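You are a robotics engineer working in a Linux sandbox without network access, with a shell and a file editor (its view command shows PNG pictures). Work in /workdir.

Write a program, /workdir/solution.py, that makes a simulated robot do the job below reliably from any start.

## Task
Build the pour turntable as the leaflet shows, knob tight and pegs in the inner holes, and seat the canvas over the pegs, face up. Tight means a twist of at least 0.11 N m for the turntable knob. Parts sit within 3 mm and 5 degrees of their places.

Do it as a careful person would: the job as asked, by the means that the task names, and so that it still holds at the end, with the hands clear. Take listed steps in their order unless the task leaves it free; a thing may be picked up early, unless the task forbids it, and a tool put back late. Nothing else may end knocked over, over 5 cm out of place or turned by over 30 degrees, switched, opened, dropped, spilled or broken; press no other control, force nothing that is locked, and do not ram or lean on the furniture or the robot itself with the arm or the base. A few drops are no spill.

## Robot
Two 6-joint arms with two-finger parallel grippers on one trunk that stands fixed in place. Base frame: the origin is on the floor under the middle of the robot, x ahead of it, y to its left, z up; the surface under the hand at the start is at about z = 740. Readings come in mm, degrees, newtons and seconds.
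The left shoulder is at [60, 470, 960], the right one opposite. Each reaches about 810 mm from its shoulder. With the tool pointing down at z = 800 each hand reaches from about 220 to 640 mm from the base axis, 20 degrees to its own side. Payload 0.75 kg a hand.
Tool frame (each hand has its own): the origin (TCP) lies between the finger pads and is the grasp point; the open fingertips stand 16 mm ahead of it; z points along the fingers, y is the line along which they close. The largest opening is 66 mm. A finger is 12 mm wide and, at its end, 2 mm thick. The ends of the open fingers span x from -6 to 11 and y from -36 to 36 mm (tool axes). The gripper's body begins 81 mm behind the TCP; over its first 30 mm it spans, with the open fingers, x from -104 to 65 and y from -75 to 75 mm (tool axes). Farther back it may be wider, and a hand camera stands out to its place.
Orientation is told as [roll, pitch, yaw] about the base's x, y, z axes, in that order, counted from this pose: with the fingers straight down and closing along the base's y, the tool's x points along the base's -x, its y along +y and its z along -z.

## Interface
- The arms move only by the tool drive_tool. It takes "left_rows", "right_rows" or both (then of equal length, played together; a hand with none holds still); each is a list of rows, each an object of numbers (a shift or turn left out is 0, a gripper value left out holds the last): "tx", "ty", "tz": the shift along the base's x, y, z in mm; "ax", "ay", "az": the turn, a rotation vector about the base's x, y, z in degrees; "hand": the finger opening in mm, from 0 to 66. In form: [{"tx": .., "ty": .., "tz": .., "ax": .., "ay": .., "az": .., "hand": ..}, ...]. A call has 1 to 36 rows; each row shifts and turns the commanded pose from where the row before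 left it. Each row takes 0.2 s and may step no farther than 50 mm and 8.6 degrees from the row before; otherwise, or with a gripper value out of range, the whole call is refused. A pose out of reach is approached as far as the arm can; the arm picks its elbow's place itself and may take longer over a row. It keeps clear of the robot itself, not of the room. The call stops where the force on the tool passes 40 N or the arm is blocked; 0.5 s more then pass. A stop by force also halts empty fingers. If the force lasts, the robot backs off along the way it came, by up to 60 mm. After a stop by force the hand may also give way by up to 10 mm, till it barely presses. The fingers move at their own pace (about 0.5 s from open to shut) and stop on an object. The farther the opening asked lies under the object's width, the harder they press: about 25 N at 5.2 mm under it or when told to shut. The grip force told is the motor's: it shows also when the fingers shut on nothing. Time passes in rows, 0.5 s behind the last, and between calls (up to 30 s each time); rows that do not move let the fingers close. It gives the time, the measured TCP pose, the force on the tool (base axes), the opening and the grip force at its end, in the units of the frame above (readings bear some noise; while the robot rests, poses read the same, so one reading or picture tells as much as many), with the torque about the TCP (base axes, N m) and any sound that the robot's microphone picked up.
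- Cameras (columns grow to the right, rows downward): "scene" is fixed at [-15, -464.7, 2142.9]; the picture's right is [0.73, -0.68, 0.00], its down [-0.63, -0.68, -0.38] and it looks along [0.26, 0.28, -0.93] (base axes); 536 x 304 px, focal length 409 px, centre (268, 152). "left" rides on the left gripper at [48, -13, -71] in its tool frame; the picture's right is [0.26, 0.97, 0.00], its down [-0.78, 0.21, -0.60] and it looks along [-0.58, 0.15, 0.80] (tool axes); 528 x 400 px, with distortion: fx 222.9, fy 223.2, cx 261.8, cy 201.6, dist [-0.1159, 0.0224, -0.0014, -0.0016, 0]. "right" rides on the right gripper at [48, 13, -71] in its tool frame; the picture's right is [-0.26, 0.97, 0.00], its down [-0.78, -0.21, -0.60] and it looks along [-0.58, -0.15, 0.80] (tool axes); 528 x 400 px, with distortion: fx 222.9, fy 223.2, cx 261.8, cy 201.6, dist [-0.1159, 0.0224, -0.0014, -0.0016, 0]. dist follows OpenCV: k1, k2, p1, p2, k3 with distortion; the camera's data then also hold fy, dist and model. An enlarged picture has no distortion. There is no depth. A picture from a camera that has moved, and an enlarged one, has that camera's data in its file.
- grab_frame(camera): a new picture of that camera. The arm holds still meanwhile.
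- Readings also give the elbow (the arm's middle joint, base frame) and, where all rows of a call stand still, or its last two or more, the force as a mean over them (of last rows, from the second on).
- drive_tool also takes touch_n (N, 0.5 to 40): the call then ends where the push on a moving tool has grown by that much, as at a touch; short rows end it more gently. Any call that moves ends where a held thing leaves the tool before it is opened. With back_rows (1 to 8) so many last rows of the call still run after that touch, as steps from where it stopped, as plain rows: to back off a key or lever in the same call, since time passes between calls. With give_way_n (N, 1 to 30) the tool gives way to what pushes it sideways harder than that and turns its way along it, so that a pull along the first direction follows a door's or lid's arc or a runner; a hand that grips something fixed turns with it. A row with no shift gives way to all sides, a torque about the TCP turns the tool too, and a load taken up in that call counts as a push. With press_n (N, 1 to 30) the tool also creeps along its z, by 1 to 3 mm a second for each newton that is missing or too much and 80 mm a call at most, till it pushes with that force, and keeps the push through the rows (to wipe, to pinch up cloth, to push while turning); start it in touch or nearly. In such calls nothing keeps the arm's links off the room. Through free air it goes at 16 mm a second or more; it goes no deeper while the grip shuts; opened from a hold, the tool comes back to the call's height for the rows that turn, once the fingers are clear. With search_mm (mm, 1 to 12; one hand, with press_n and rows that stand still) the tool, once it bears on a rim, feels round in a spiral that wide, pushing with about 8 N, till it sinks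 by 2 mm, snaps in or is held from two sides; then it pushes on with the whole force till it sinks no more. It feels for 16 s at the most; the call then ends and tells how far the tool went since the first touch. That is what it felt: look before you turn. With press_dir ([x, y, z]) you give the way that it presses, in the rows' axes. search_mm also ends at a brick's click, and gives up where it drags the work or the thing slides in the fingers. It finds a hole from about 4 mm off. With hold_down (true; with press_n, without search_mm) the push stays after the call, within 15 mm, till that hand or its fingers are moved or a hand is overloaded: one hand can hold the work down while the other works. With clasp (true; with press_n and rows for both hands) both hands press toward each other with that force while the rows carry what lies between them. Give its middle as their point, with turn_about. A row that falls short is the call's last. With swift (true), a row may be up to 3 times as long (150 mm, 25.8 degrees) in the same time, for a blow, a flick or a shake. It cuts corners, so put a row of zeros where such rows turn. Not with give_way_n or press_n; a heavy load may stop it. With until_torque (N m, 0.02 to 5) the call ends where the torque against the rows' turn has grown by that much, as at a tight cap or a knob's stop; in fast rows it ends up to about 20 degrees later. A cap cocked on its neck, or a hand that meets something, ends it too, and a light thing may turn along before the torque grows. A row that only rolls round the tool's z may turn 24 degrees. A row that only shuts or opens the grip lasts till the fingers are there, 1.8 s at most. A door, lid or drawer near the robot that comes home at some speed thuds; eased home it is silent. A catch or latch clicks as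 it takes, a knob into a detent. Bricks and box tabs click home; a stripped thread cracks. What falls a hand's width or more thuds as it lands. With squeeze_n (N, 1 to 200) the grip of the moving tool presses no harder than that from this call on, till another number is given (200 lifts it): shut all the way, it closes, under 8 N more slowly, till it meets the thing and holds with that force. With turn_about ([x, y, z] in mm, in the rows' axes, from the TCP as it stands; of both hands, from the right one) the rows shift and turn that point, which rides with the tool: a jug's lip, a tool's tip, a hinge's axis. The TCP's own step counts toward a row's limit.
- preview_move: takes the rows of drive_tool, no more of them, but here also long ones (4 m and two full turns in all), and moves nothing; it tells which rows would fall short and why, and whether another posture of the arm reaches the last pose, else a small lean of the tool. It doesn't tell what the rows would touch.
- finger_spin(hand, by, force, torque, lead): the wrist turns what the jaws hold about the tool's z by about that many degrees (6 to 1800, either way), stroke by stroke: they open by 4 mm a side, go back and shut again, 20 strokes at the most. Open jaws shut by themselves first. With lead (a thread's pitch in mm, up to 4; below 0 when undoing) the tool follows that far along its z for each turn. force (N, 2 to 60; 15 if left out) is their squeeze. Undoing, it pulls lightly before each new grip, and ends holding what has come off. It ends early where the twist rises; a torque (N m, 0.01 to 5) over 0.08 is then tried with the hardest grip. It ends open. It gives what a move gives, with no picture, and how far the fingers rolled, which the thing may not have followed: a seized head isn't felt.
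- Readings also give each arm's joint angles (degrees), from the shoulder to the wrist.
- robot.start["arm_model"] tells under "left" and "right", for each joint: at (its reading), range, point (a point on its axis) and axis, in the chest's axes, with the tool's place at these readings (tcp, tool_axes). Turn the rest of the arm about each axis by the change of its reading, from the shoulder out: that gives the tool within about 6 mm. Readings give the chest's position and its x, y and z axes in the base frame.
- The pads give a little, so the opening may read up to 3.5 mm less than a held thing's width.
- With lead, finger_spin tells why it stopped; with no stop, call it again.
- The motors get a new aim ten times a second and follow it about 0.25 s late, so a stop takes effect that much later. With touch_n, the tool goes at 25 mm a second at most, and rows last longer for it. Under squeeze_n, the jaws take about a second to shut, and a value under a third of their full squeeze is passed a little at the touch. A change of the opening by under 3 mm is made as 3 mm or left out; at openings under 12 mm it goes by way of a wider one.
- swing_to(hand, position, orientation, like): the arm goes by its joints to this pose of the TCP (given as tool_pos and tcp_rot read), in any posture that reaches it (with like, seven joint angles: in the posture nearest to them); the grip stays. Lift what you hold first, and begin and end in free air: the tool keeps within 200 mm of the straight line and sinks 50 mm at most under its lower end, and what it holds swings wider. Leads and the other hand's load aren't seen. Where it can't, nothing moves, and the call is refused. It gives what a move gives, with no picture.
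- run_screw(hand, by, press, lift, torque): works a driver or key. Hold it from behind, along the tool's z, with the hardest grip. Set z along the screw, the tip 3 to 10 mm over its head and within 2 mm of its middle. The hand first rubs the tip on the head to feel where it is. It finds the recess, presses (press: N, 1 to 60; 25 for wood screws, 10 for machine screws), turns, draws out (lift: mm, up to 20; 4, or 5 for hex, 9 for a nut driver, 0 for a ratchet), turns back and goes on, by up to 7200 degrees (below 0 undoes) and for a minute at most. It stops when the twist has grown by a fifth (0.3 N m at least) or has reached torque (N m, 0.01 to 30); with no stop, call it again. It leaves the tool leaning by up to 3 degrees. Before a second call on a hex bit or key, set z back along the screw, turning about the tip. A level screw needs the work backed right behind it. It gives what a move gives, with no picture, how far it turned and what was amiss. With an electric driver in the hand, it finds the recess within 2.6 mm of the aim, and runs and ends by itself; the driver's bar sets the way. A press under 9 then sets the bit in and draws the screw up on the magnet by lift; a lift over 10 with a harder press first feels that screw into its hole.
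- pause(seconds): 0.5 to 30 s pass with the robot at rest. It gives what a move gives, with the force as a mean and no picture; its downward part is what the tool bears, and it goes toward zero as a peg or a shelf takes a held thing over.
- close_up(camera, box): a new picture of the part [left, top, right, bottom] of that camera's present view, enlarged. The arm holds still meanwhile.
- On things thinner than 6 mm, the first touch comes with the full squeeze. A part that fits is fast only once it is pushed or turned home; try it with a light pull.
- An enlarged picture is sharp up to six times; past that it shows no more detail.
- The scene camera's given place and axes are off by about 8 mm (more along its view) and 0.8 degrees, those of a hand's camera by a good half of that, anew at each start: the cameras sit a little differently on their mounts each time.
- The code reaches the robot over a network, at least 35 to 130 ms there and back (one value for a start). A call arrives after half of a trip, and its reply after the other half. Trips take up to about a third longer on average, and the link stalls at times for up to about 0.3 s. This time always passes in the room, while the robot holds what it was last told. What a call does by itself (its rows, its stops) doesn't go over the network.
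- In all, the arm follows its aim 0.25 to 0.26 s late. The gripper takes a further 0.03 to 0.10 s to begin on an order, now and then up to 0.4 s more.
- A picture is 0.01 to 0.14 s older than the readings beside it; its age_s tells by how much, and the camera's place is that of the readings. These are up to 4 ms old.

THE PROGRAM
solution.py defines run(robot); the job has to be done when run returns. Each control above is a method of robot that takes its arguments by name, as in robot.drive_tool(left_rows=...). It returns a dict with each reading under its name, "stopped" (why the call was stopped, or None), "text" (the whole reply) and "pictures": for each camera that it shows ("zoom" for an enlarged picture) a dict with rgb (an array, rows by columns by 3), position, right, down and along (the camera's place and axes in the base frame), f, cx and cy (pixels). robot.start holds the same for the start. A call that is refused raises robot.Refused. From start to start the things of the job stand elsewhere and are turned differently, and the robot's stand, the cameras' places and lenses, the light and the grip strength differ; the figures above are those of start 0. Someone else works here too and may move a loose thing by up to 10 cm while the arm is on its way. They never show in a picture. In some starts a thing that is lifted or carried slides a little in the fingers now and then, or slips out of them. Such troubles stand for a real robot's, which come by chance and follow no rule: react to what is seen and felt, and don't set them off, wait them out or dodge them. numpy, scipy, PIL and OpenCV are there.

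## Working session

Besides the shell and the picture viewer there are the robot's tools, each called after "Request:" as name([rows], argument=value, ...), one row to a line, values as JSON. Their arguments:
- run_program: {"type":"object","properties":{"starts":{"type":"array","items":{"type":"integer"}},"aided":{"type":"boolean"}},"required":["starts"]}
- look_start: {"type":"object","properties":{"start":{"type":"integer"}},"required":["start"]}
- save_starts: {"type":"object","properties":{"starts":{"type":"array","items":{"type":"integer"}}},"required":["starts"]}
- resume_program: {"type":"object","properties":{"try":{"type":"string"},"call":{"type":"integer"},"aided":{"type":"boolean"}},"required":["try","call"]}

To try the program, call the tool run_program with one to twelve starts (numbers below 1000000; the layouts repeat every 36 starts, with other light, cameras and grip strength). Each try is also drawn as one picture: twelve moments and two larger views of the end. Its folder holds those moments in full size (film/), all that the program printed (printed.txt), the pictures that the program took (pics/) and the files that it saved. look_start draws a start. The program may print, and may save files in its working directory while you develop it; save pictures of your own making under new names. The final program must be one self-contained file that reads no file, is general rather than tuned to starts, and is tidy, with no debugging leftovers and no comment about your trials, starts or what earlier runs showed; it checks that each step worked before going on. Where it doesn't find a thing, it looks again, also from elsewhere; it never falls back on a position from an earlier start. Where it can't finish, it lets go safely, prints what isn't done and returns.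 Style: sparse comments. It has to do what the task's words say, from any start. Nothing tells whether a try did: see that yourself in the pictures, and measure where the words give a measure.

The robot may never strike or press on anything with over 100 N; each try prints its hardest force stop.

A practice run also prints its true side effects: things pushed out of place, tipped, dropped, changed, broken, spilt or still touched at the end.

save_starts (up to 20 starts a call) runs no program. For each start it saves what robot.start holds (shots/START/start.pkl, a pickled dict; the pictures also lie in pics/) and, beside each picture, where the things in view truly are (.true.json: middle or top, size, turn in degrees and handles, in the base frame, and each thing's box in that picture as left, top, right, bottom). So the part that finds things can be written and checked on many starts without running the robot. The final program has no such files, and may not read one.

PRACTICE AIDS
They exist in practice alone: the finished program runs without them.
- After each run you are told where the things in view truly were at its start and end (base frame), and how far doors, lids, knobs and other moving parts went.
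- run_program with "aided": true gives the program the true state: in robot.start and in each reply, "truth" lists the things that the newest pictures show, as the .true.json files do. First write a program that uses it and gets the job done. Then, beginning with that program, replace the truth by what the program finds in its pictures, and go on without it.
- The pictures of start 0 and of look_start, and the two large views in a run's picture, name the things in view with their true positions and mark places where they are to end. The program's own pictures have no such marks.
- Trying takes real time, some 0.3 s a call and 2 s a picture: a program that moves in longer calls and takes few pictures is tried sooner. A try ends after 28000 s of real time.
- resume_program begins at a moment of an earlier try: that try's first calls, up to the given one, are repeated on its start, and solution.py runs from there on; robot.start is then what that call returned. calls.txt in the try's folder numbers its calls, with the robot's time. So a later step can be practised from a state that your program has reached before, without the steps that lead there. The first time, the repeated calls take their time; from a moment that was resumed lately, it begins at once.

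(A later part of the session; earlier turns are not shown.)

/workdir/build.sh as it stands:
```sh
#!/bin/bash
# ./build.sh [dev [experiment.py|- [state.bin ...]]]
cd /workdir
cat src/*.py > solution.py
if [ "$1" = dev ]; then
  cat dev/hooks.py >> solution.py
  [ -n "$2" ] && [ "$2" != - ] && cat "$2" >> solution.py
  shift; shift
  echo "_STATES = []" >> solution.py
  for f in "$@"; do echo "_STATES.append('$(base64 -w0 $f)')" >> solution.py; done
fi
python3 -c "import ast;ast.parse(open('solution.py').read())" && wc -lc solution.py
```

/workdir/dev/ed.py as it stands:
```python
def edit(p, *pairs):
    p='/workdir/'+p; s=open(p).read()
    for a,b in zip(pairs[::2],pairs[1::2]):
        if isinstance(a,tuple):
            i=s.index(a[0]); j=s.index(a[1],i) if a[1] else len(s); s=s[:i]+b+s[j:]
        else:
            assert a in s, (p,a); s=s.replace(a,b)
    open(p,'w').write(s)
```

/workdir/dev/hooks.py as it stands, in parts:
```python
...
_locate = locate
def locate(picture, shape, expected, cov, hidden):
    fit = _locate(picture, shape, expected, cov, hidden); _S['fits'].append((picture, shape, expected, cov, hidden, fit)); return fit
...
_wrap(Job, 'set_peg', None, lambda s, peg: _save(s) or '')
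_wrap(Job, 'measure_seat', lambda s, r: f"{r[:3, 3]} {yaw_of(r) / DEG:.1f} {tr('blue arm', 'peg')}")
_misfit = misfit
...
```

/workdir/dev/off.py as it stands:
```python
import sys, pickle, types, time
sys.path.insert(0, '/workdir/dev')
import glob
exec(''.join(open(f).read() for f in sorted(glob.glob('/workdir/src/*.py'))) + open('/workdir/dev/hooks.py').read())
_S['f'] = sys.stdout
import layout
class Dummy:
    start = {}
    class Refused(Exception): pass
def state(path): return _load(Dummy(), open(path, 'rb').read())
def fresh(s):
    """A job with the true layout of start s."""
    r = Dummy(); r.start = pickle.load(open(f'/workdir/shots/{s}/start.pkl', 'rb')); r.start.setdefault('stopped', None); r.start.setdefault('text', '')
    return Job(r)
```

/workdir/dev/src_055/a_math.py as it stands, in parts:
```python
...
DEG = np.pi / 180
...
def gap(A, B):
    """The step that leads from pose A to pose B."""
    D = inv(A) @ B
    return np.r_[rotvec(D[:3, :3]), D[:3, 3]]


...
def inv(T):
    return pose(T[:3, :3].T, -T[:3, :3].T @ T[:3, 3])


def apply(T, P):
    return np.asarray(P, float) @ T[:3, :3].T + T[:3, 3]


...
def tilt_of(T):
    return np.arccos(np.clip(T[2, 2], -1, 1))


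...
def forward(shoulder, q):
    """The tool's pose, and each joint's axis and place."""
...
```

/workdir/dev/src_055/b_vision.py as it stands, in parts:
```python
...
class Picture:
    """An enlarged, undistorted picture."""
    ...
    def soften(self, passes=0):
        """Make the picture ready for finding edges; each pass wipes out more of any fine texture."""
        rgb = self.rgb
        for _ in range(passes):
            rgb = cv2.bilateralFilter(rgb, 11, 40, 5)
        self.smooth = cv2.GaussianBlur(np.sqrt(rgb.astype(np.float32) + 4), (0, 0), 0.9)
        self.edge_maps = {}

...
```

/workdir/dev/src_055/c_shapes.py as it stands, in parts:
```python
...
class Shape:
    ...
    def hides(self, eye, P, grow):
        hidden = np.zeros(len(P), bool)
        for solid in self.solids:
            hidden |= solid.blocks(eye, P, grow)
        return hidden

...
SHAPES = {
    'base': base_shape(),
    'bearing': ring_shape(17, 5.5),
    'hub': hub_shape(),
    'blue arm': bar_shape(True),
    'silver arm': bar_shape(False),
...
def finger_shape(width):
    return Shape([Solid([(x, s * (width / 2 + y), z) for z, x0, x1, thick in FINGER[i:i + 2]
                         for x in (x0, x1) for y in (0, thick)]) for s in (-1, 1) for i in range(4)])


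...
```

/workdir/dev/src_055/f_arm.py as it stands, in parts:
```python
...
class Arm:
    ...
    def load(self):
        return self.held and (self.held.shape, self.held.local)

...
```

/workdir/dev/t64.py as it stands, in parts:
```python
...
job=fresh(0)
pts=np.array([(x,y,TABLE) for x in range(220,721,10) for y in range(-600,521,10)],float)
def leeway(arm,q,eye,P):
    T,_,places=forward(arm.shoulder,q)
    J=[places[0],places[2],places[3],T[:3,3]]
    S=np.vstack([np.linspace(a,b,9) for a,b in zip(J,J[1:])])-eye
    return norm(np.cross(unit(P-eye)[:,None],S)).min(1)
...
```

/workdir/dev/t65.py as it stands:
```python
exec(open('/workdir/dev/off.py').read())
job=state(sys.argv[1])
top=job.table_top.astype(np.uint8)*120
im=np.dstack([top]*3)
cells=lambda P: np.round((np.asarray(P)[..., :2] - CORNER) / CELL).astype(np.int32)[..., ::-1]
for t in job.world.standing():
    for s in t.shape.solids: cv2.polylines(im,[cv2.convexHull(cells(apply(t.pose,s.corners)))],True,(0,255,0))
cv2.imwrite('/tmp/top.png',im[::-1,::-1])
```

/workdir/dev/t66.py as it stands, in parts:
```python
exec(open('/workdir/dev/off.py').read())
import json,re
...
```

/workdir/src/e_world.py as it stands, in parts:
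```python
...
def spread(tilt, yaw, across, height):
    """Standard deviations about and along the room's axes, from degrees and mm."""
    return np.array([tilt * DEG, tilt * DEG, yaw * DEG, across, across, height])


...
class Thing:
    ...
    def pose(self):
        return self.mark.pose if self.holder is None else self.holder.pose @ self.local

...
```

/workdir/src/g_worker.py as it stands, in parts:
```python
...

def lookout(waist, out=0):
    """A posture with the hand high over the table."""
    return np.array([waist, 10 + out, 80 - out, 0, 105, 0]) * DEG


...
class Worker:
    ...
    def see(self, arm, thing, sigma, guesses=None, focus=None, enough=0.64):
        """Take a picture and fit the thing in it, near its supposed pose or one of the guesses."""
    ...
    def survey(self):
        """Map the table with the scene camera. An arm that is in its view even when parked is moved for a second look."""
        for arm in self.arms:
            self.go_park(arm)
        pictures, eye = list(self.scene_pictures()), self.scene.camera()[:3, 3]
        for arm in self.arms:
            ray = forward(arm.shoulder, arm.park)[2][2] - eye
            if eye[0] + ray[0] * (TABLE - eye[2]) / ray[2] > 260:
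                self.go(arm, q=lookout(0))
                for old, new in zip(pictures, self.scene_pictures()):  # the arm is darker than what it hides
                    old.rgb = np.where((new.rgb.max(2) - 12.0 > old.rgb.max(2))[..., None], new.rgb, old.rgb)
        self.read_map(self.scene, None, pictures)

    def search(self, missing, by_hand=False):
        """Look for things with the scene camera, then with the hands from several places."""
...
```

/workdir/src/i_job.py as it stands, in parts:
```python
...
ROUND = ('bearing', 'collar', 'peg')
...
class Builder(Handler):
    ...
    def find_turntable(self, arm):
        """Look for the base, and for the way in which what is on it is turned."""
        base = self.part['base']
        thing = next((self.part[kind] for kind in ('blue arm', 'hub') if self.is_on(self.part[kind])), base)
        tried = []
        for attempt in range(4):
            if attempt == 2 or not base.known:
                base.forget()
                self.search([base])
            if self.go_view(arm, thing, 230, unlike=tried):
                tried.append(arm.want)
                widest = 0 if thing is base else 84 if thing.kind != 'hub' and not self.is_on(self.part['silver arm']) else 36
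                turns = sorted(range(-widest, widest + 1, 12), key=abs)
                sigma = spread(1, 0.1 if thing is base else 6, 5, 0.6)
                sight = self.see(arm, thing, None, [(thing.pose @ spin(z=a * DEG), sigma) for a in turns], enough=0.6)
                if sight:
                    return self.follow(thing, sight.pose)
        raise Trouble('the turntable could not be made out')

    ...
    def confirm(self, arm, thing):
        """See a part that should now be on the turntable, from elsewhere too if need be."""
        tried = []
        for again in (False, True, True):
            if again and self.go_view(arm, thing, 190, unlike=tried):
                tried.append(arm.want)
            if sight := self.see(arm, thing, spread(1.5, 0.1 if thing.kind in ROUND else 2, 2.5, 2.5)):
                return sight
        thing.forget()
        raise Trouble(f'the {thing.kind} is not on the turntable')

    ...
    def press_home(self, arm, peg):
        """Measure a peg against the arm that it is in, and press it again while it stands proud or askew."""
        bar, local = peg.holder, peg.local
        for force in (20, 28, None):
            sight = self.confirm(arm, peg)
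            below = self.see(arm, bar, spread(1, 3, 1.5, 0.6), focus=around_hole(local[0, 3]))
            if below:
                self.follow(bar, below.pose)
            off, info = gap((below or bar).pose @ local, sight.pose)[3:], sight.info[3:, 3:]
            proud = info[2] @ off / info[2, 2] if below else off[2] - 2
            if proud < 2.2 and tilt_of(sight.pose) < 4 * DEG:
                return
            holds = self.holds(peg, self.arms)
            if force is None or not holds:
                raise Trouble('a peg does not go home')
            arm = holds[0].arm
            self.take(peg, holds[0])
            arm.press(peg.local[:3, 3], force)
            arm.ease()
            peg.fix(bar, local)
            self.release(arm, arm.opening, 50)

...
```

```bash
cd /workdir && cat > dev/t67.py <<'EOF'
exec(open('/workdir/dev/off.py').read())
import re, os
rows=[]
for f in sorted(glob.glob('/workdir/runs/0[4-6][0-9]_start*/log.txt')):
    L=open(f).read().split('\n')
    for a,b in zip(L,L[1:]):
        m=re.match(r'\s*(\d+)\s+see (.) peg share ([\d.]+) n (\d+) d (\d+) off ([\d.]+) err \[(.*)\] tilt ([\d.]+)/(\d+)$',a)
        if m and re.search(r'see . (blue|silver) arm',b):
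            p=os.path.dirname(f)+f'/ov/{int(m[1]):04d}_peg.pkl'
            if os.path.exists(p): rows.append((p,float(m[3]),int(m[4]),float(m[8]),int(m[9]),'FAILED' in b))
print(len(rows))
sh=np.array([r[1] for r in rows]); tt=np.array([r[4] for r in rows]); mt=np.array([r[3] for r in rows])
for lo,hi in ((0,.7),(.7,.75),(.75,.8),(.8,.85),(.85,.9),(.9,1.1)):
    k=(sh>=lo)&(sh<hi); print(lo,k.sum(),np.bincount(np.minimum(tt[k],12),minlength=13))
print('bar failed',sum(r[5] for r in rows))
for r in rows:
    if r[4]>=4 or r[1]<0.78: print(r[0][14:].replace('/ov/',' ').replace('_peg.pkl',''),r[1:],end=' | ')
pickle.dump(rows,open('/tmp/rows.pkl','wb'))
EOF
python3 dev/t67.py; sed -n '/^def locate/,$p' src/b_vision.py
```

```text
309
0 2 [0 0 0 0 0 0 0 1 0 0 0 1 0]
0.7 1 [0 0 0 0 0 0 0 0 0 0 0 1 0]
0.75 6 [1 0 2 1 0 1 0 0 0 0 1 0 0]
0.8 16 [1 2 7 1 2 0 1 2 0 0 0 0 0]
0.85 87 [17 10 34 18  4  3  1  0  0  0  0  0  0]
0.9 197 [38 36 88 29  5  1  0  0  0  0  0  0  0]
bar failed 9
045_start37 0594 (0.77, 91, 1.6, 2, False) | 045_start72 0539 (0.75, 102, 0.3, 0, False) | 050_start112 0703 (0.9, 108, 3.5, 4, False) | 050_start129 0756 (0.9, 98, 4.4, 5, True) | 050_start44 0648 (0.87, 106, 4.8, 5, False) | 053_start144 0549 (0.84, 106, 3.6, 4, False) | 053_start159 0833 (0.82, 107, 6.9, 7, False) | 053_start163 0555 (0.9, 108, 4.1, 4, False) | 053_start166 0914 (0.83, 100, 4.1, 7, False) | 053_start166 0949 (0.85, 106, 5.2, 6, False) | 056_start25 0686 (0.92, 75, 3.0, 4, False) | 059_start62 0671 (0.85, 107, 3.2, 4, False) | 059_start62 0803 (0.82, 104, 3.4, 4, False) | 059_start68 0592 (0.77, 106, 3.0, 5, False) | 061_start168 0634 (0.89, 106, 3.6, 4, False) | 061_start173 0606 (0.87, 108, 4.2, 5, False) | 061_start28 0751 (0.84, 107, 3.2, 6, False) | 061_start60 0813 (0.86, 79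, 3.4, 4, False) | 061_start61 0587 (0.9, 103, 4.0, 4, False) | 068_start1011 0578 (0.77, 101, 2.5, 10, False) | 068_start1012 0780 (0.88, 107, 4.0, 4, False) | 068_start1033 0612 (0.72, 106, 5.0, 11, False) | 068_start1033 0769 (0.92, 71, 3.0, 4, False) | 068_start1053 0668 (0.69, 101, 2.0, 7, True) | 068_start1053 0841 (0.67, 96, 1.2, 11, False) | 068_start1065 0578 (0.86, 104, 5.2, 5, False) | def locate(picture, shape, expected, cov, hidden):
    """The best Fit within the spread cov of the expected pose, or None."""
    P, D = shape.seen_from(inv(expected)[:3, 3])
    uv = picture.project(apply(expected, P))
    keep = picture.holds(uv, -20) & ~hidden(apply(expected, P))
    if keep.sum() < 20:
        return None
    keep = np.flatnonzero(keep)[::1 + keep.sum() // 160]
    P, D, uv = P[keep], D[keep], uv[keep]
    draws = np.random.default_rng(0).normal(size=(150, 6)) @ np.linalg.cholesky(cov).T * 1.2
    draws[0] = 0
    poses = [expected @ step(x) for x in draws]
    moves = np.array([picture.project(apply(T, P)) - uv for T in poses])
    shifts = moves.mean(1)
    radius = 2.6 * shifts.std(0).max() + 5
    warp = np.sqrt((norm(moves - shifts[:, None]) ** 2).mean())
    cell = int(np.clip(max(radius / 28, warp / 4), 2, 5))
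    trials = []
    for T, moved in list(zip(poses, shifts))[:int(np.clip(10 * (warp / cell) ** 2, 6, 150))]:
        at, normal = picture.outline(T, P, D)
        score, slid = slide_match(picture, at - moved, normal, cell, int(min(radius, 240) / cell) + 1)
        depth = apply(T, P)[:, 2].mean()
        trials.append((score, shift(*((slid - moved) / picture.f * depth)) @ T))
    trials.sort(key=lambda trial: -trial[0])
    prior = np.linalg.inv(cov)
    best = max((Fit(picture, shape, T, expected, prior, hidden, 3 * cell) for _, T in trials[:5]),
               key=lambda fit: fit.share)
    return best if best.share > 0 else None
```

```bash
cd /workdir && cat > dev/t68.py <<'EOF'
exec(open('/workdir/dev/off.py').read())
import re, os, ast
T=[]
for f in sorted(glob.glob('/workdir/runs/0[5-9][0-9]_start*/log.txt')):
    L=[l for l in open(f) if 'measure_seat' in l and '[([' in l]
    if L:
        t=ast.literal_eval(L[-1][L[-1].index('[(['):]); pegs=[p for p in t if p[0][2]>820]
        T+=[(p[2],p[0][2]) for p in pegs]
        if any(p[2]>=4 or p[0][2]>831 for p in pegs): print(f[14:-8],[(p[2],p[0][2]) for p in pegs if p[2]>=4 or p[0][2]>831],end='; ')
print(collections.Counter(T).most_common())
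rows=pickle.load(open('/tmp/rows.pkl','rb'))
def refit(p,tilt):
    d=pickle.load(open(p,'rb')); pic=Picture.__new__(Picture); pic.rgb=d['rgb']; pic.size=np.array(pic.rgb.shape[1::-1]); pic.f=d['f']; pic.centre=d['centre']; pic.soften()
    others=[(M,SHAPES[n] if isinstance(n,str) else finger_shape(n),g) for M,n,g in d['hiders']]
    hidden=lambda P: np.any([s.hides(M[:3,3],apply(M,P),g) for M,s,g in others],axis=0)
    cov=d['cov'].copy(); cov[0,0]+=(tilt*DEG)**2; cov[1,1]+=(tilt*DEG)**2
    fit=locate(pic,SHAPES['peg'],d['expected'],cov,hidden)
    return (round(fit.share,2), round(np.degrees(np.arccos(fit.pose[:3,2]@d['expected'][:3,2])),1)) if fit else (0,0)
out=[(r,refit(r[0],0),refit(r[0],3),refit(r[0],6)) for r in rows]
pickle.dump(out,open('/tmp/out.pkl','wb'))
tt=np.array([r[4] for r in rows])
for k in (1,2,3):
    m=np.array([o[k][1] for o in out]); s=np.array([o[k][0] for o in out])
    print(k,'err',np.percentile(m-tt,[0,1,5,50,95,99,100]).round(1),'share min',np.sort(s)[:5],'ok flagged>4:',((m>4)&(tt<=3)).sum(),'bad missed',((m<=4)&(tt>=5)).sum(), 'of',(tt>=5).sum())
for o in out:
    if o[0][4]>=5: print(o[0][4],o[1:],end=' ')
EOF
python3 dev/t68.py
```

```text
Still running in the background as job /tmp/bash_jobs.1000/0c374e6cf1e1 (pid 19783).
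```

```bash
sleep 400; cat /tmp/bash_jobs.1000/0c374e6cf1e1/stdout /tmp/bash_jobs.1000/0c374e6cf1e1/stderr; nproc; top -bn1 | head -10 | tail -4
```

```text
2
  PID USER      PR  NI    VIRT    RES    SHR S  %CPU  %MEM     TIME+ COMMAND
   51 root      20   0       0      0      0 R  54.2   0.0  16:03.35 kswapd0
19786 agent     20   0 4283928   3.7g    524 R  25.9  94.4   9:19.40 python3.13
  356 root       0 -20       0      0      0 I   4.7   0.0   1:04.06 kworker/1+
```

```bash
cd /workdir && kill -- -$(cat /tmp/bash_jobs.1000/0c374e6cf1e1/pid); sleep 3; sed -i 's/fit=locate(/fit=_locate(/; s/^out=\[/rows=[r for i,r in enumerate(rows) if r[4]>=3 or r[1]<0.82 or i%3==0]\nout=[/' dev/t68.py && time timeout 550 python3 -u dev/t68.py
```

```text
053_start144 [(4, 831.0)]; 059_start62 [(4, 831.0)]; 061_start60 [(4, 831.0)]; 068_start1012 [(4, 831.0)]; 068_start1053 [(7, 833.0)]; [((2, 830.0), 92), ((0, 830.0), 52), ((1, 830.0), 46), ((3, 831.0), 24), ((2, 831.0), 15), ((4, 831.0), 4), ((3, 830.0), 2), ((7, 833.0), 1)]
1 err [-9.8 -6.7 -1.2 -0.1  0.5  0.7  1. ] share min [0.7 0.7 0.7 0.8 0.8] ok flagged>4: 0 bad missed 5 of 13
2 err [-2.8 -1.1 -0.7  0.   0.6  1.4  2.2] share min [0.8 0.8 0.8 0.8 0.8] ok flagged>4: 0 bad missed 0 of 13
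3 err [-2.1 -0.9 -0.7  0.   0.7  1.9  3.5] share min [0.8 0.8 0.8 0.8 0.8] ok flagged>4: 2 bad missed 0 of 13
5 ((np.float64(0.9), np.float64(4.4)), (np.float64(0.92), np.float64(4.6)), (np.float64(0.93), np.float64(4.7))) 5 ((np.float64(0.87), np.float64(4.8)), (np.float64(0.91), np.float64(5.1)), (np.float64(0.91), np.float64(5.2))) 7 ((np.float64(0.82), np.float64(6.9)), (np.float64(0.88), np.float64(7.1)), (np.float64(0.89), np.float64(7.1))) 7 ((np.float64(0.83), np.float64(4.1)), (np.float64(0.92), np.float64(7.1)), (np.float64(0.93), np.float64(7.2))) 6 ((np.float64(0.85), np.float64(5.2)), (np.float64(0.93), np.float64(6.0)), (np.float64(0.94), np.float64(6.0))) 5 ((np.float64(0.77), np.float64(3.0)), (np.float64(0.81), np.float64(5.3)), (np.float64(0.81), np.float64(5.3))) 5 ((np.float64(0.87), np.float64(4.2)), (np.float64(0.89), np.float64(4.4)), (np.float64(0.89), np.float64(4.4))) 6 ((np.float64(0.84), np.float64(3.2)), (np.float64(0.93), np.float64(6.2)), (np.float64(0.93), np.float64(6.3))) 10 ((np.float64(0.77), np.float64(2.5)), (np.float64(0.92), np.float64(9.7)), (np.float64(0.94), np.float64(9.8))) 11 ((np.float64(0.72), np.float64(5.0)), (np.float64(0.8), np.float64(8.2)), (np.float64(0.88), np.float64(11.1))) 7 ((np.float64(0.69), np.float64(2.0)), (np.float64(0.88), np.float64(7.3)), (np.float64(0.9), np.float64(7.4))) 11 ((np.float64(0.67), np.float64(1.2)), (np.float64(0.89), np.float64(10.7)), (np.float64(0.92), np.float64(10.8))) 5 ((np.float64(0.86), np.float64(5.2)), (np.float64(0.89), np.float64(5.5)), (np.float64(0.9), np.float64(5.5))) 
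real	2m46.810s
user	2m43.815s
sys	0m1.158s
```

```bash
cd /workdir && cat > /tmp/e3.py <<'EOF'
exec(open('/workdir/dev/ed.py').read())
edit('src/i_job.py',
"""        tried = []
        for again in (False, True, True):
""",
"""        tried, sigma = [], spread(4 if thing.kind == 'peg' else 1.5, 0.1 if thing.kind in ROUND else 2, 2.5, 2.5)
        for again in (False, True, True):
""",
"""            if sight := self.see(arm, thing, spread(1.5, 0.1 if thing.kind in ROUND else 2, 2.5, 2.5)):
""",
"""            if sight := self.see(arm, thing, sigma):
""",
"""        for force in (20, 28, None):
""",
"""        for force, askew in ((20, 4), (28, 4.3), (None, 4.6)):
""",
"""tilt_of(sight.pose) < 4 * DEG:
                return
""",
"""tilt_of(sight.pose) < askew * DEG:
                return
""")
EOF
python3 /tmp/e3.py && ./build.sh dev - && cat > dev/t69.py <<'EOF'
exec(open('/workdir/dev/off.py').read())
import re, os
# how well the wider prior keeps the height measurement
rows=pickle.load(open('/tmp/rows.pkl','rb')); R=[]
for r in [r for i,r in enumerate(rows) if r[4]>=5 or i%6==0]:
    d=pickle.load(open(r[0],'rb')); pic=Picture.__new__(Picture); pic.rgb=d['rgb']; pic.size=np.array(pic.rgb.shape[1::-1]); pic.f=d['f']; pic.centre=d['centre']; pic.soften()
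    others=[(M,SHAPES[n] if isinstance(n,str) else finger_shape(n),g) for M,n,g in d['hiders']]
    hidden=lambda P: np.any([s.hides(M[:3,3],apply(M,P),g) for M,s,g in others],axis=0)
    cov=d['cov'].copy(); cov[0,0]+=(3.7*DEG)**2; cov[1,1]+=(3.7*DEG)**2
    fit=_locate(pic,SHAPES['peg'],d['expected'],cov,hidden)
    def proud(fit):
        ray = np.r_[0, 0, 0, inv(fit.pose)[:3, 3]] * (0.002 + 0.2 / SHAPES['peg'].radius)
        noise = np.diag(spread(0.2, 0.2, 0.3, 0.3) ** 2) + np.outer(ray, ray)
        info = np.linalg.solve(np.eye(6) + fit.info @ noise, fit.info)[3:,3:]
        return info[2] @ gap(d['expected'],fit.pose)[3:] / info[2,2]
    old=_locate(pic,SHAPES['peg'],d['expected'],d['cov'],hidden)
    R.append((r[4],proud(fit)-proud(old)))
R=np.array(R); print(np.percentile(R[R[:,0]<5,1],[0,5,50,95,100]).round(2).tolist(), R[R[:,0]>=5].round(1).tolist())
EOF
timeout 500 python3 dev/t69.py; grep -E "base_spot|slide_base|make_room ->" runs/068_start1012/log.txt runs/068_start1053/log.txt | cut -c10-120 | uniq | head -20; python3 dev/t65.py $(ls runs/068_start1012/state_0*.bin | sed -n 2p); cp /tmp/top.png /tmp/top1.png; python3 dev/t65.py $(ls runs/068_start1053/state_0*.bin | sed -n 2p); python3 dev/mont.py /tmp/m.png 2 0.8 /tmp/top1.png /tmp/top.png
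```

```text
  2665 138310 solution.py
[-0.22, -0.08, -0.01, 0.04, 0.06] [[5.0, -0.1], [5.0, -0.3], [7.0, -0.2], [7.0, -0.8], [6.0, -0.5], [5.0, -1.1], [5.0, -0.1], [6.0, -1.3], [10.0, -1.9], [11.0, -2.3], [7.0, -1.3], [11.0, -2.2], [5.0, -0.2]]
start1012/log.txt:  76  base_spot [435.   75.7] -> [320.  78.] ['peg']
start1012/log.txt: 111  base_spot [435.1  75.4] -> [320.  78.] []
start1012/log.txt: 111  slide_base [-115.1    2.6]
start1012/log.txt: 158  base_spot [430.   66.3] -> [312.  62.] ['knob']
start1012/log.txt: 191  base_spot [430.7  66.9] -> [312.  62.] []
start1012/log.txt: 191  slide_base [-118.7   -4.9]
start1012/log.txt: 214  base_spot [312.2  61.4] -> [288.  46.] []
start1012/log.txt: 214  slide_base [-24.2 -15.4]
start1012/log.txt: 237  base_spot [294.4  51.9] -> [294.4  51.9] []
start1053/log.txt:  81  base_spot [564.9 -85. ] -> [ 536. -146.] []
start1053/log.txt:  81  slide_base [-28.9 -61. ]
start1053/log.txt: 103  base_spot [ 540.8 -121.5] -> [ 536. -146.] []
start1053/log.txt: 103  slide_base [ -4.8 -24.5]
start1053/log.txt: 122  base_spot [ 530.6 -141.9] -> [ 530.6 -141.9] []
```

View /tmp/m.png

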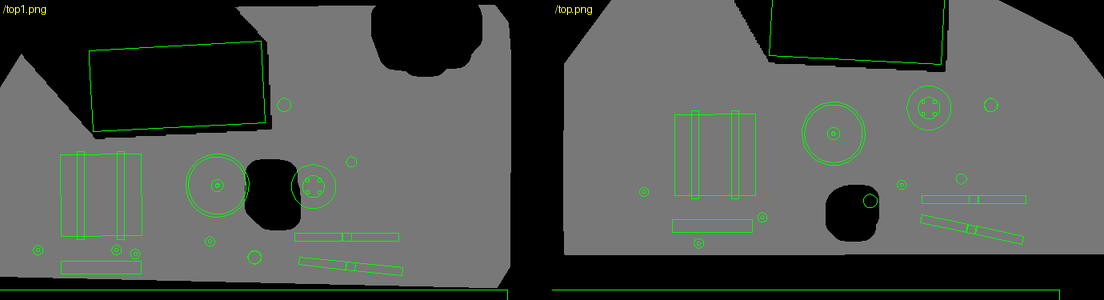

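```bash
cd /workdir && cat > dev/t70.py <<'EOF'
exec(open('/workdir/dev/t64.py').read().split('out=[]')[0])
for w,o in ((0,0),(0,20),(-15,20),(15,20),(0,28),(-15,28),(30,28)):
    q=lookout(w,o); r=[]
    for s in (174,1012,1053,1048):
        a=leeway(job.right,job.right.park,d[s],pts); b=leeway(job.right,q,d[s],pts)
        mid=pts[:,1]>-300
        r.append((round(float((np.maximum(a,b)<50).mean()),3),round(float((np.maximum(a,b)<50)[mid].mean()),3)))
    print(w,o, forward(job.right.shoulder,q)[0][:3,3], r)
EOF
python3 dev/t70.py
```

```text
0 0 [ 419.4 -470.  1051.8] [(0.12, 0.034), (0.078, 0.102), (0.057, 0.071), (0.034, 0.026)]
0 20 [ 510.2 -470.   996.6] [(0.116, 0.011), (0.044, 0.054), (0.034, 0.039), (0.024, 0.012)]
-15 20 [ 494.9 -586.5  996.6] [(0.106, 0.0), (0.027, 0.032), (0.021, 0.022), (0.017, 0.002)]
15 20 [ 494.9 -353.5  996.6] [(0.107, 0.044), (0.064, 0.083), (0.049, 0.06), (0.031, 0.022)]
0 28 [ 540.2 -470.   966.3] [(0.114, 0.006), (0.033, 0.04), (0.027, 0.03), (0.021, 0.008)]
-15 28 [ 523.9 -594.3  966.3] [(0.096, 0.0), (0.019, 0.02), (0.015, 0.014), (0.013, 0.0)]
30 28 [ 475.9 -229.9  966.3] [(0.097, 0.073), (0.081, 0.106), (0.059, 0.075), (0.032, 0.032)]
```

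```bash
cd /workdir && cat > /tmp/e4.py <<'EOF'
exec(open('/workdir/dev/ed.py').read())
edit('src/g_worker.py', "q=lookout(0))", "q=lookout(15 * arm.side, 20))", "def lookout(waist, out=0):", "def lookout(waist, out):")
EOF
python3 /tmp/e4.py && ./build.sh dev - && rm -rf dev/src_068 && cp -r src dev/src_068
```

```text
  2665 138324 solution.py
```

Request:
run_program(starts=[1012,1053,177,178,179,181,182,183,184,186,187,188], aided=true)

```text
start 1012: the program ran to its end; ended at 1207 s after 881 calls; force stops 0; side effects: none; picture: runs/069_start1012/film.png
truly, at the start (base frame, mm): turntable base middle [434.0, 68.0, 790.0], turned -120.0 degrees; thrust bearing middle [635.0, -97.0, 746.0], turned 55.0 degrees; turntable hub middle [435.0, -163.0, 756.0], turned 85.0 degrees; blue turntable arm middle [234.0, -262.0, 746.0], turned -99.0 degrees; silver turntable arm middle [305.0, -250.0, 746.0], turned -90.0 degrees; brass collar middle [494.0, -263.0, 746.0], turned -91.0 degrees; canvas peg middle [275.0, 506.0, 762.0], turned -16.0 degrees; canvas peg middle [273.0, 312.0, 762.0], turned -138.0 degrees; canvas peg middle [264.0, 265.0, 762.0], turned -118.0 degrees; canvas peg middle [294.0, 83.0, 762.0], turned -139.0 degrees; class canvas middle [415.0, 360.0, 793.0], turned -90.0 degrees; turntable knob middle [256.0, -23.0, 747.0], turned -94.0 degrees; turntable leaflet middle [691.0, 164.0, 873.0], turned -89.0 degrees
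truly, at the end (base frame, mm): turntable base middle [365.0, -20.0, 790.0], turned -122.0 degrees; thrust bearing middle [365.0, -20.0, 775.0], turned 47.0 degrees; turntable hub middle [365.0, -20.0, 797.0], turned 148.0 degrees; blue turntable arm middle [364.0, -20.0, 813.0], turned 148.0 degrees; silver turntable arm middle [364.0, -20.0, 813.0], turned -122.0 degrees; canvas peg middle [286.0, 29.0, 830.0], turned -110.0 degrees; canvas peg middle [413.0, 59.0, 830.0], turned 102.0 degrees; canvas peg middle [316.0, -99.0, 830.0], turned -61.0 degrees; canvas peg middle [443.0, -70.0, 830.0], turned -65.0 degrees; class canvas middle [364.0, -21.0, 852.0], turned -77.0 degrees
The turntable is built and the canvas is seated.

start 1053: the program ran to its end; ended at 1160 s after 918 calls; force stops 0; side effects: none; picture: runs/069_start1053/film.png
truly, at the start (base frame, mm): turntable base middle [567.0, -87.0, 790.0], turned 49.0 degrees; thrust bearing middle [399.0, -178.0, 746.0], turned 157.0 degrees; turntable hub middle [635.0, -325.0, 756.0], turned -57.0 degrees; blue turntable arm middle [327.0, -435.0, 746.0], turned -101.0 degrees; silver turntable arm middle [399.0, -439.0, 746.0], turned -89.0 degrees; brass collar middle [454.0, -408.0, 746.0], turned 163.0 degrees; canvas peg middle [416.0, 373.0, 762.0], turned 153.0 degrees; canvas peg middle [287.0, 237.0, 762.0], turned 43.0 degrees; canvas peg middle [352.0, 80.0, 762.0], turned -171.0 degrees; canvas peg middle [434.0, -264.0, 762.0], turned -6.0 degrees; class canvas middle [515.0, 210.0, 793.0], turned -90.0 degrees; turntable knob middle [640.0, -481.0, 747.0], turned -16.0 degrees
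truly, at the end (base frame, mm): turntable base middle [388.0, -70.0, 790.0], turned 2.0 degrees; thrust bearing middle [388.0, -69.0, 775.0], turned 148.0 degrees; turntable hub middle [387.0, -69.0, 797.0], turned -41.0 degrees; blue turntable arm middle [387.0, -69.0, 813.0], turned -130.0 degrees; silver turntable arm middle [388.0, -69.0, 813.0], turned 139.0 degrees; canvas peg middle [318.0, -9.0, 831.0], turned 111.0 degrees; canvas peg middle [447.0, 1.0, 830.0], turned -25.0 degrees; canvas peg middle [327.0, -140.0, 830.0], turned -146.0 degrees; canvas peg middle [458.0, -129.0, 830.0], turned -109.0 degrees; class canvas middle [388.0, -70.0, 852.0], turned -85.0 degrees
The turntable is built and the canvas is seated.

start 177: the program ran to its end; ended at 1193 s after 942 calls; force stops 0; side effects: none; picture: runs/069_start177/film.png
truly, at the start (base frame, mm): turntable base middle [546.0, 72.0, 790.0], turned 107.0 degrees; thrust bearing middle [481.0, -127.0, 746.0], turned -153.0 degrees; turntable hub middle [615.0, -193.0, 756.0], turned -14.0 degrees; blue turntable arm middle [385.0, -239.0, 746.0], turned -93.0 degrees; silver turntable arm middle [596.0, -447.0, 746.0], turned -26.0 degrees; brass collar middle [486.0, -183.0, 746.0], turned -76.0 degrees; canvas peg middle [390.0, 510.0, 751.0], turned 3.0 degrees; canvas peg middle [385.0, 385.0, 767.0], turned -90.0 degrees; canvas peg middle [433.0, 366.0, 762.0], turned 179.0 degrees; canvas peg middle [363.0, 177.0, 762.0], turned 128.0 degrees; class canvas middle [565.0, 360.0, 793.0], turned -90.0 degrees; turntable knob middle [651.0, -332.0, 747.0], turned 160.0 degrees
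truly, at the end (base frame, mm): turntable base middle [406.0, -47.0, 790.0], turned 111.0 degrees; thrust bearing middle [406.0, -47.0, 775.0], turned -53.0 degrees; turntable hub middle [407.0, -47.0, 797.0], turned 22.0 degrees; blue turntable arm middle [407.0, -47.0, 813.0], turned -157.0 degrees; silver turntable arm middle [407.0, -47.0, 813.0], turned 114.0 degrees; canvas peg middle [322.0, -83.0, 830.0], turned -57.0 degrees; canvas peg middle [369.0, 36.0, 830.0], turned -154.0 degrees; canvas peg middle [492.0, -12.0, 831.0], turned 107.0 degrees; canvas peg middle [446.0, -132.0, 830.0], turned 156.0 degrees; class canvas middle [408.0, -47.0, 852.0], turned -111.0 degrees
Trying again: the bearing slipped out of the fingers.
The turntable is built and the canvas is seated.

start 178: the program ran to its end; ended at 1128 s after 884 calls; force stops 0; side effects: none; picture: runs/069_start178/film.png
truly, at the start (base frame, mm): turntable base middle [448.0, -19.0, 790.0], turned -97.0 degrees; thrust bearing middle [704.0, -354.0, 746.0], turned 140.0 degrees; turntable hub middle [558.0, -274.0, 756.0], turned -167.0 degrees; blue turntable arm middle [424.0, -266.0, 746.0], turned -79.0 degrees; silver turntable arm middle [429.0, -511.0, 746.0], turned 179.0 degrees; brass collar middle [298.0, -219.0, 746.0], turned 36.0 degrees; canvas peg middle [406.0, 441.0, 762.0], turned 179.0 degrees; canvas peg middle [382.0, 355.0, 762.0], turned -83.0 degrees; canvas peg middle [363.0, 238.0, 762.0], turned -42.0 degrees; canvas peg middle [375.0, 121.0, 762.0], turned -36.0 degrees; class canvas middle [515.0, 260.0, 793.0], turned -90.0 degrees; turntable knob middle [613.0, -412.0, 747.0], turned -31.0 degrees
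truly, at the end (base frame, mm): turntable base middle [403.0, -36.0, 790.0], turned -93.0 degrees; turntable hub middle [403.0, -35.0, 797.0], turned -160.0 degrees; blue turntable arm middle [402.0, -36.0, 813.0], turned -158.0 degrees; silver turntable arm middle [403.0, -35.0, 813.0], turned -70.0 degrees; brass collar middle [403.0, -36.0, 825.0], turned 10.0 degrees; canvas peg middle [370.0, 51.0, 831.0], turned 109.0 degrees; canvas peg middle [488.0, -1.0, 830.0], turned -138.0 degrees; canvas peg middle [317.0, -70.0, 830.0], turned -124.0 degrees; canvas peg middle [435.0, -122.0, 830.0], turned 53.0 degrees; class canvas middle [403.0, -36.0, 852.0], turned -114.0 degrees
Trying again: the silver arm slipped out of the fingers.
The turntable is built and the canvas is seated.

start 179: the program ran to its end; ended at 1249 s after 884 calls; force stops 0; side effects: none; picture: runs/069_start179/film.png
truly, at the start (base frame, mm): turntable base middle [471.0, -63.0, 790.0], turned -145.0 degrees; thrust bearing middle [654.0, -528.0, 746.0], turned 144.0 degrees; turntable hub middle [548.0, -292.0, 756.0], turned 9.0 degrees; blue turntable arm middle [365.0, -386.0, 746.0], turned -92.0 degrees; silver turntable arm middle [425.0, -328.0, 746.0], turned -93.0 degrees; brass collar middle [679.0, -312.0, 746.0], turned 178.0 degrees; canvas peg middle [455.0, 486.0, 762.0], turned -101.0 degrees; canvas peg middle [480.0, 433.0, 762.0], turned -60.0 degrees; canvas peg middle [434.0, 186.0, 762.0], turned 137.0 degrees; canvas peg middle [476.0, 86.0, 762.0], turned 4.0 degrees; class canvas middle [565.0, 260.0, 793.0], turned -90.0 degrees; turntable knob middle [673.0, -259.0, 747.0], turned 134.0 degrees
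truly, at the end (base frame, mm): turntable base middle [416.0, -73.0, 790.0], turned -136.0 degrees; turntable hub middle [417.0, -73.0, 797.0], turned -56.0 degrees; blue turntable arm middle [417.0, -73.0, 813.0], turned 123.0 degrees; silver turntable arm middle [417.0, -73.0, 813.0], turned -148.0 degrees; canvas peg middle [495.0, -24.0, 830.0], turned 171.0 degrees; canvas peg middle [467.0, -150.0, 830.0], turned 5.0 degrees; canvas peg middle [339.0, -121.0, 831.0], turned -48.0 degrees; class canvas middle [418.0, -73.0, 852.0], turned -103.0 degrees
The turntable is built and the canvas is seated.

start 181: the program ran to its end; ended at 1169 s after 849 calls; force stops 0; side effects: none; picture: runs/069_start181/film.png
truly, at the start (base frame, mm): turntable base middle [393.0, 32.0, 790.0], turned 105.0 degrees; thrust bearing middle [575.0, -123.0, 746.0], turned -6.0 degrees; turntable hub middle [388.0, -199.0, 756.0], turned 90.0 degrees; blue turntable arm middle [267.0, -273.0, 746.0], turned -92.0 degrees; silver turntable arm middle [305.0, -350.0, 746.0], turned -90.0 degrees; brass collar middle [531.0, -186.0, 746.0], turned 136.0 degrees; canvas peg middle [257.0, 413.0, 762.0], turned 86.0 degrees; canvas peg middle [269.0, 329.0, 762.0], turned 87.0 degrees; canvas peg middle [272.0, 269.0, 762.0], turned 144.0 degrees; canvas peg middle [257.0, -17.0, 762.0], turned -114.0 degrees; class canvas middle [415.0, 260.0, 793.0], turned -90.0 degrees; turntable knob middle [560.0, -276.0, 747.0], turned -72.0 degrees
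truly, at the end (base frame, mm): turntable base middle [394.0, -39.0, 790.0], turned 129.0 degrees; turntable hub middle [394.0, -39.0, 797.0], turned 140.0 degrees; blue turntable arm middle [393.0, -39.0, 813.0], turned -129.0 degrees; silver turntable arm middle [393.0, -39.0, 813.0], turned 141.0 degrees; brass collar middle [394.0, -39.0, 825.0], turned 35.0 degrees; canvas peg middle [335.0, -110.0, 830.0], turned -50.0 degrees; canvas peg middle [322.0, 20.0, 830.0], turned 49.0 degrees; canvas peg middle [452.0, 33.0, 830.0], turned -171.0 degrees; canvas peg middle [465.0, -97.0, 830.0], turned 169.0 degrees; class canvas middle [393.0, -39.0, 852.0], turned -84.0 degrees; turntable knob middle [394.0, -39.0, 839.0], turned 92.0 degrees
Trying again: the collar slipped out of the fingers.
The turntable is built and the canvas is seated.

start 182: the program ran to its end; ended at 1196 s after 904 calls; force stops 0; side effects: none; picture: runs/069_start182/film.png
truly, at the start (base frame, mm): turntable base middle [507.0, -143.0, 790.0], turned -102.0 degrees; thrust bearing middle [449.0, -314.0, 746.0], turned -84.0 degrees; turntable hub middle [528.0, -426.0, 756.0], turned -2.0 degrees; blue turntable arm middle [301.0, -388.0, 746.0], turned -91.0 degrees; silver turntable arm middle [400.0, -441.0, 746.0], turned -91.0 degrees; brass collar middle [701.0, -498.0, 746.0], turned 51.0 degrees; canvas peg middle [378.0, 335.0, 762.0], turned 100.0 degrees; canvas peg middle [375.0, 215.0, 751.0], turned -91.0 degrees; canvas peg middle [382.0, 42.0, 762.0], turned -18.0 degrees; canvas peg middle [379.0, -243.0, 762.0], turned 36.0 degrees; class canvas middle [515.0, 160.0, 793.0], turned -90.0 degrees; turntable knob middle [704.0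, -268.0, 747.0], turned -171.0 degrees
truly, at the end (base frame, mm): turntable base middle [421.0, -117.0, 790.0], turned -107.0 degrees; thrust bearing middle [421.0, -117.0, 775.0], turned -33.0 degrees; turntable hub middle [421.0, -117.0, 797.0], turned 36.0 degrees; blue turntable arm middle [420.0, -117.0, 813.0], turned -142.0 degrees; silver turntable arm middle [420.0, -117.0, 813.0], turned -53.0 degrees; canvas peg middle [365.0, -43.0, 830.0], turned 47.0 degrees; canvas peg middle [347.0, -173.0, 830.0], turned -120.0 degrees; canvas peg middle [493.0, -60.0, 831.0], turned -36.0 degrees; canvas peg middle [476.0, -190.0, 830.0], turned 41.0 degrees; class canvas middle [421.0, -118.0, 852.0], turned -97.0 degrees
Trying again: the silver arm is no longer where it was.
The turntable is built and the canvas is seated.

start 183: the program ran to its end; ended at 1174 s after 866 calls; force stops 0; side effects: none; picture: runs/069_start183/film.png
truly, at the start (base frame, mm): turntable base middle [601.0, -158.0, 790.0], turned -85.0 degrees; thrust bearing middle [634.0, -488.0, 746.0], turned 110.0 degrees; turntable hub middle [517.0, -334.0, 756.0], turned -85.0 degrees; blue turntable arm middle [292.0, -453.0, 746.0], turned -96.0 degrees; silver turntable arm middle [413.0, -213.0, 746.0], turned 82.0 degrees; brass collar middle [658.0, -408.0, 746.0], turned 0.0 degrees; canvas peg middle [323.0, 324.0, 762.0], turned -157.0 degrees; canvas peg middle [335.0, 185.0, 767.0], turned -90.0 degrees; canvas peg middle [364.0, 121.0, 762.0], turned -14.0 degrees; canvas peg middle [314.0, -287.0, 762.0], turned -150.0 degrees; class canvas middle [515.0, 160.0, 793.0], turned -90.0 degrees; turntable knob middle [553.0, -528.0,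 747.0], turned 112.0 degrees
truly, at the end (base frame, mm): turntable base middle [412.0, -110.0, 790.0], turned -173.0 degrees; turntable hub middle [412.0, -110.0, 797.0], turned -60.0 degrees; blue turntable arm middle [413.0, -110.0, 813.0], turned -150.0 degrees; silver turntable arm middle [413.0, -110.0, 813.0], turned 122.0 degrees; canvas peg middle [364.0, -32.0, 831.0], turned 87.0 degrees; canvas peg middle [461.0, -188.0, 830.0], turned -36.0 degrees; canvas peg middle [493.0, -63.0, 830.0], turned -45.0 degrees; canvas peg middle [333.0, -156.0, 830.0], turned -176.0 degrees; class canvas middle [413.0, -111.0, 853.0], turned -104.0 degrees
The turntable is built and the canvas is seated.

start 184: the program ran to its end; ended at 1361 s after 974 calls; force stops 0; side effects: none; picture: runs/069_start184/film.png
truly, at the start (base frame, mm): turntable base middle [434.0, 68.0, 790.0], turned -120.0 degrees; thrust bearing middle [635.0, -97.0, 746.0], turned 55.0 degrees; turntable hub middle [435.0, -163.0, 756.0], turned 85.0 degrees; blue turntable arm middle [234.0, -262.0, 746.0], turned -99.0 degrees; silver turntable arm middle [305.0, -250.0, 746.0], turned -90.0 degrees; brass collar middle [494.0, -263.0, 746.0], turned -91.0 degrees; canvas peg middle [275.0, 506.0, 762.0], turned -16.0 degrees; canvas peg middle [273.0, 312.0, 762.0], turned -138.0 degrees; canvas peg middle [264.0, 265.0, 762.0], turned -118.0 degrees; canvas peg middle [294.0, 83.0, 762.0], turned -139.0 degrees; class canvas middle [415.0, 360.0, 793.0], turned -90.0 degrees; turntable knob middle [256.0, -23.0, 747.0], turned -94.0 degrees; turntable leaflet middle [691.0, 164.0, 873.0], turned -89.0 degrees
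truly, at the end (base frame, mm): turntable base middle [374.0, -27.0, 790.0], turned -117.0 degrees; turntable hub middle [374.0, -27.0, 797.0], turned -168.0 degrees; blue turntable arm middle [374.0, -28.0, 813.0], turned -76.0 degrees; silver turntable arm middle [374.0, -28.0, 813.0], turned 14.0 degrees; canvas peg middle [284.0, -49.0, 830.0], turned -66.0 degrees; canvas peg middle [396.0, -117.0, 830.0], turned 25.0 degrees; class canvas middle [373.0, -28.0, 852.0], turned -121.0 degrees
The turntable is built and the canvas is seated.

start 186: the program ran to its end; ended at 1272 s after 926 calls; force stops 0; side effects: none; picture: runs/069_start186/film.png
truly, at the start (base frame, mm): turntable base middle [484.0, -90.0, 790.0], turned -80.0 degrees; thrust bearing middle [635.0, -426.0, 746.0], turned -132.0 degrees; turntable hub middle [552.0, -255.0, 756.0], turned 2.0 degrees; blue turntable arm middle [358.0, -185.0, 746.0], turned -92.0 degrees; silver turntable arm middle [512.0, -465.0, 746.0], turned -111.0 degrees; brass collar middle [649.0, -305.0, 746.0], turned 158.0 degrees; canvas peg middle [360.0, 370.0, 762.0], turned -99.0 degrees; canvas peg middle [373.0, 242.0, 762.0], turned 58.0 degrees; canvas peg middle [335.0, 185.0, 767.0], turned -90.0 degrees; canvas peg middle [345.0, 49.0, 762.0], turned -71.0 degrees; class canvas middle [515.0, 210.0, 793.0], turned -90.0 degrees; turntable knob middle [638.0, -137.0, 747.0], turned 104.0 degrees
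truly, at the end (base frame, mm): turntable base middle [469.0, -81.0, 790.0], turned -96.0 degrees; turntable hub middle [469.0, -81.0, 797.0], turned -29.0 degrees; blue turntable arm middle [469.0, -81.0, 813.0], turned -119.0 degrees; silver turntable arm middle [469.0, -81.0, 813.0], turned 152.0 degrees; canvas peg middle [387.0, -38.0, 830.0], turned 172.0 degrees; canvas peg middle [513.0, 0.0, 830.0], turned 6.0 degrees; canvas peg middle [424.0, -162.0, 830.0], turned -93.0 degrees; canvas peg middle [550.0, -125.0, 830.0], turned -94.0 degrees; class canvas middle [469.0, -81.0, 852.0], turned -74.0 degrees
The turntable is built and the canvas is seated.

start 187: the program ran to its end; ended at 1142 s after 844 calls; force stops 0; side effects: none; picture: runs/069_start187/film.png
truly, at the start (base frame, mm): turntable base middle [480.0, 78.0, 790.0], turned 1.0 degrees; thrust bearing middle [279.0, -372.0, 746.0], turned 65.0 degrees; turntable hub middle [547.0, -134.0, 756.0], turned 47.0 degrees; blue turntable arm middle [296.0, -134.0, 746.0], turned 92.0 degrees; silver turntable arm middle [355.0, -300.0, 746.0], turned -90.0 degrees; brass collar middle [426.0, -326.0, 746.0], turned -51.0 degrees; canvas peg middle [252.0, 391.0, 762.0], turned -63.0 degrees; canvas peg middle [285.0, 335.0, 767.0], turned -90.0 degrees; canvas peg middle [285.0, 285.0, 767.0], turned -90.0 degrees; canvas peg middle [277.0, 73.0, 762.0], turned -54.0 degrees; class canvas middle [465.0, 310.0, 793.0], turned -90.0 degrees; turntable knob middle [353.0, -51.0, 747.0], turned -6.0 degrees
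truly, at the end (base frame, mm): turntable base middle [404.0, -38.0, 790.0], turned -18.0 degrees; turntable hub middle [404.0, -37.0, 797.0], turned 56.0 degrees; blue turntable arm middle [404.0, -37.0, 813.0], turned 56.0 degrees; silver turntable arm middle [404.0, -37.0, 813.0], turned 146.0 degrees; canvas peg middle [328.0, 14.0, 831.0], turned -100.0 degrees; canvas peg middle [455.0, 39.0, 830.0], turned 70.0 degrees; canvas peg middle [351.0, -114.0, 830.0], turned -41.0 degrees; class canvas middle [404.0, -37.0, 852.0], turned -79.0 degrees; turntable knob middle [404.0, -38.0, 839.0], turned 117.0 degrees
The turntable is built and the canvas is seated.

start 188: the program ran to its end; ended at 1264 s after 968 calls; force stops 0; side effects: none; picture: runs/069_start188/film.png
truly, at the start (base frame, mm): turntable base middle [507.0, -11.0, 790.0], turned -78.0 degrees; thrust bearing middle [412.0, -165.0, 746.0], turned -25.0 degrees; turntable hub middle [323.0, -325.0, 756.0], turned -87.0 degrees; blue turntable arm middle [220.0, -387.0, 746.0], turned -96.0 degrees; silver turntable arm middle [479.0, -507.0, 746.0], turned 159.0 degrees; brass collar middle [329.0, -69.0, 746.0], turned -90.0 degrees; canvas peg middle [256.0, 412.0, 762.0], turned -47.0 degrees; canvas peg middle [235.0, 285.0, 767.0], turned -90.0 degrees; canvas peg middle [235.0, 235.0, 767.0], turned -90.0 degrees; canvas peg middle [362.0, 118.0, 762.0], turned -161.0 degrees; class canvas middle [415.0, 260.0, 793.0], turned -90.0 degrees; turntable knob middle [271.0, -176.0, 747.0], turned -130.0 degrees
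truly, at the end (base frame, mm): turntable base middle [364.0, -33.0, 790.0], turned -103.0 degrees; thrust bearing middle [364.0, -34.0, 775.0], turned -63.0 degrees; turntable hub middle [365.0, -33.0, 797.0], turned -153.0 degrees; blue turntable arm middle [365.0, -33.0, 813.0], turned -64.0 degrees; silver turntable arm middle [365.0, -34.0, 813.0], turned -155.0 degrees; brass collar middle [365.0, -33.0, 825.0], turned 157.0 degrees; canvas peg middle [448.0, 6.0, 830.0], turned 162.0 degrees; canvas peg middle [405.0, -116.0, 831.0], turned -51.0 degrees; canvas peg middle [324.0, 49.0, 830.0], turned 5.0 degrees; canvas peg middle [281.0, -73.0, 830.0], turned -118.0 degrees; class canvas middle [365.0, -33.0, 852.0], turned -109.0 degrees
The turntable is built and the canvas is seated.
```

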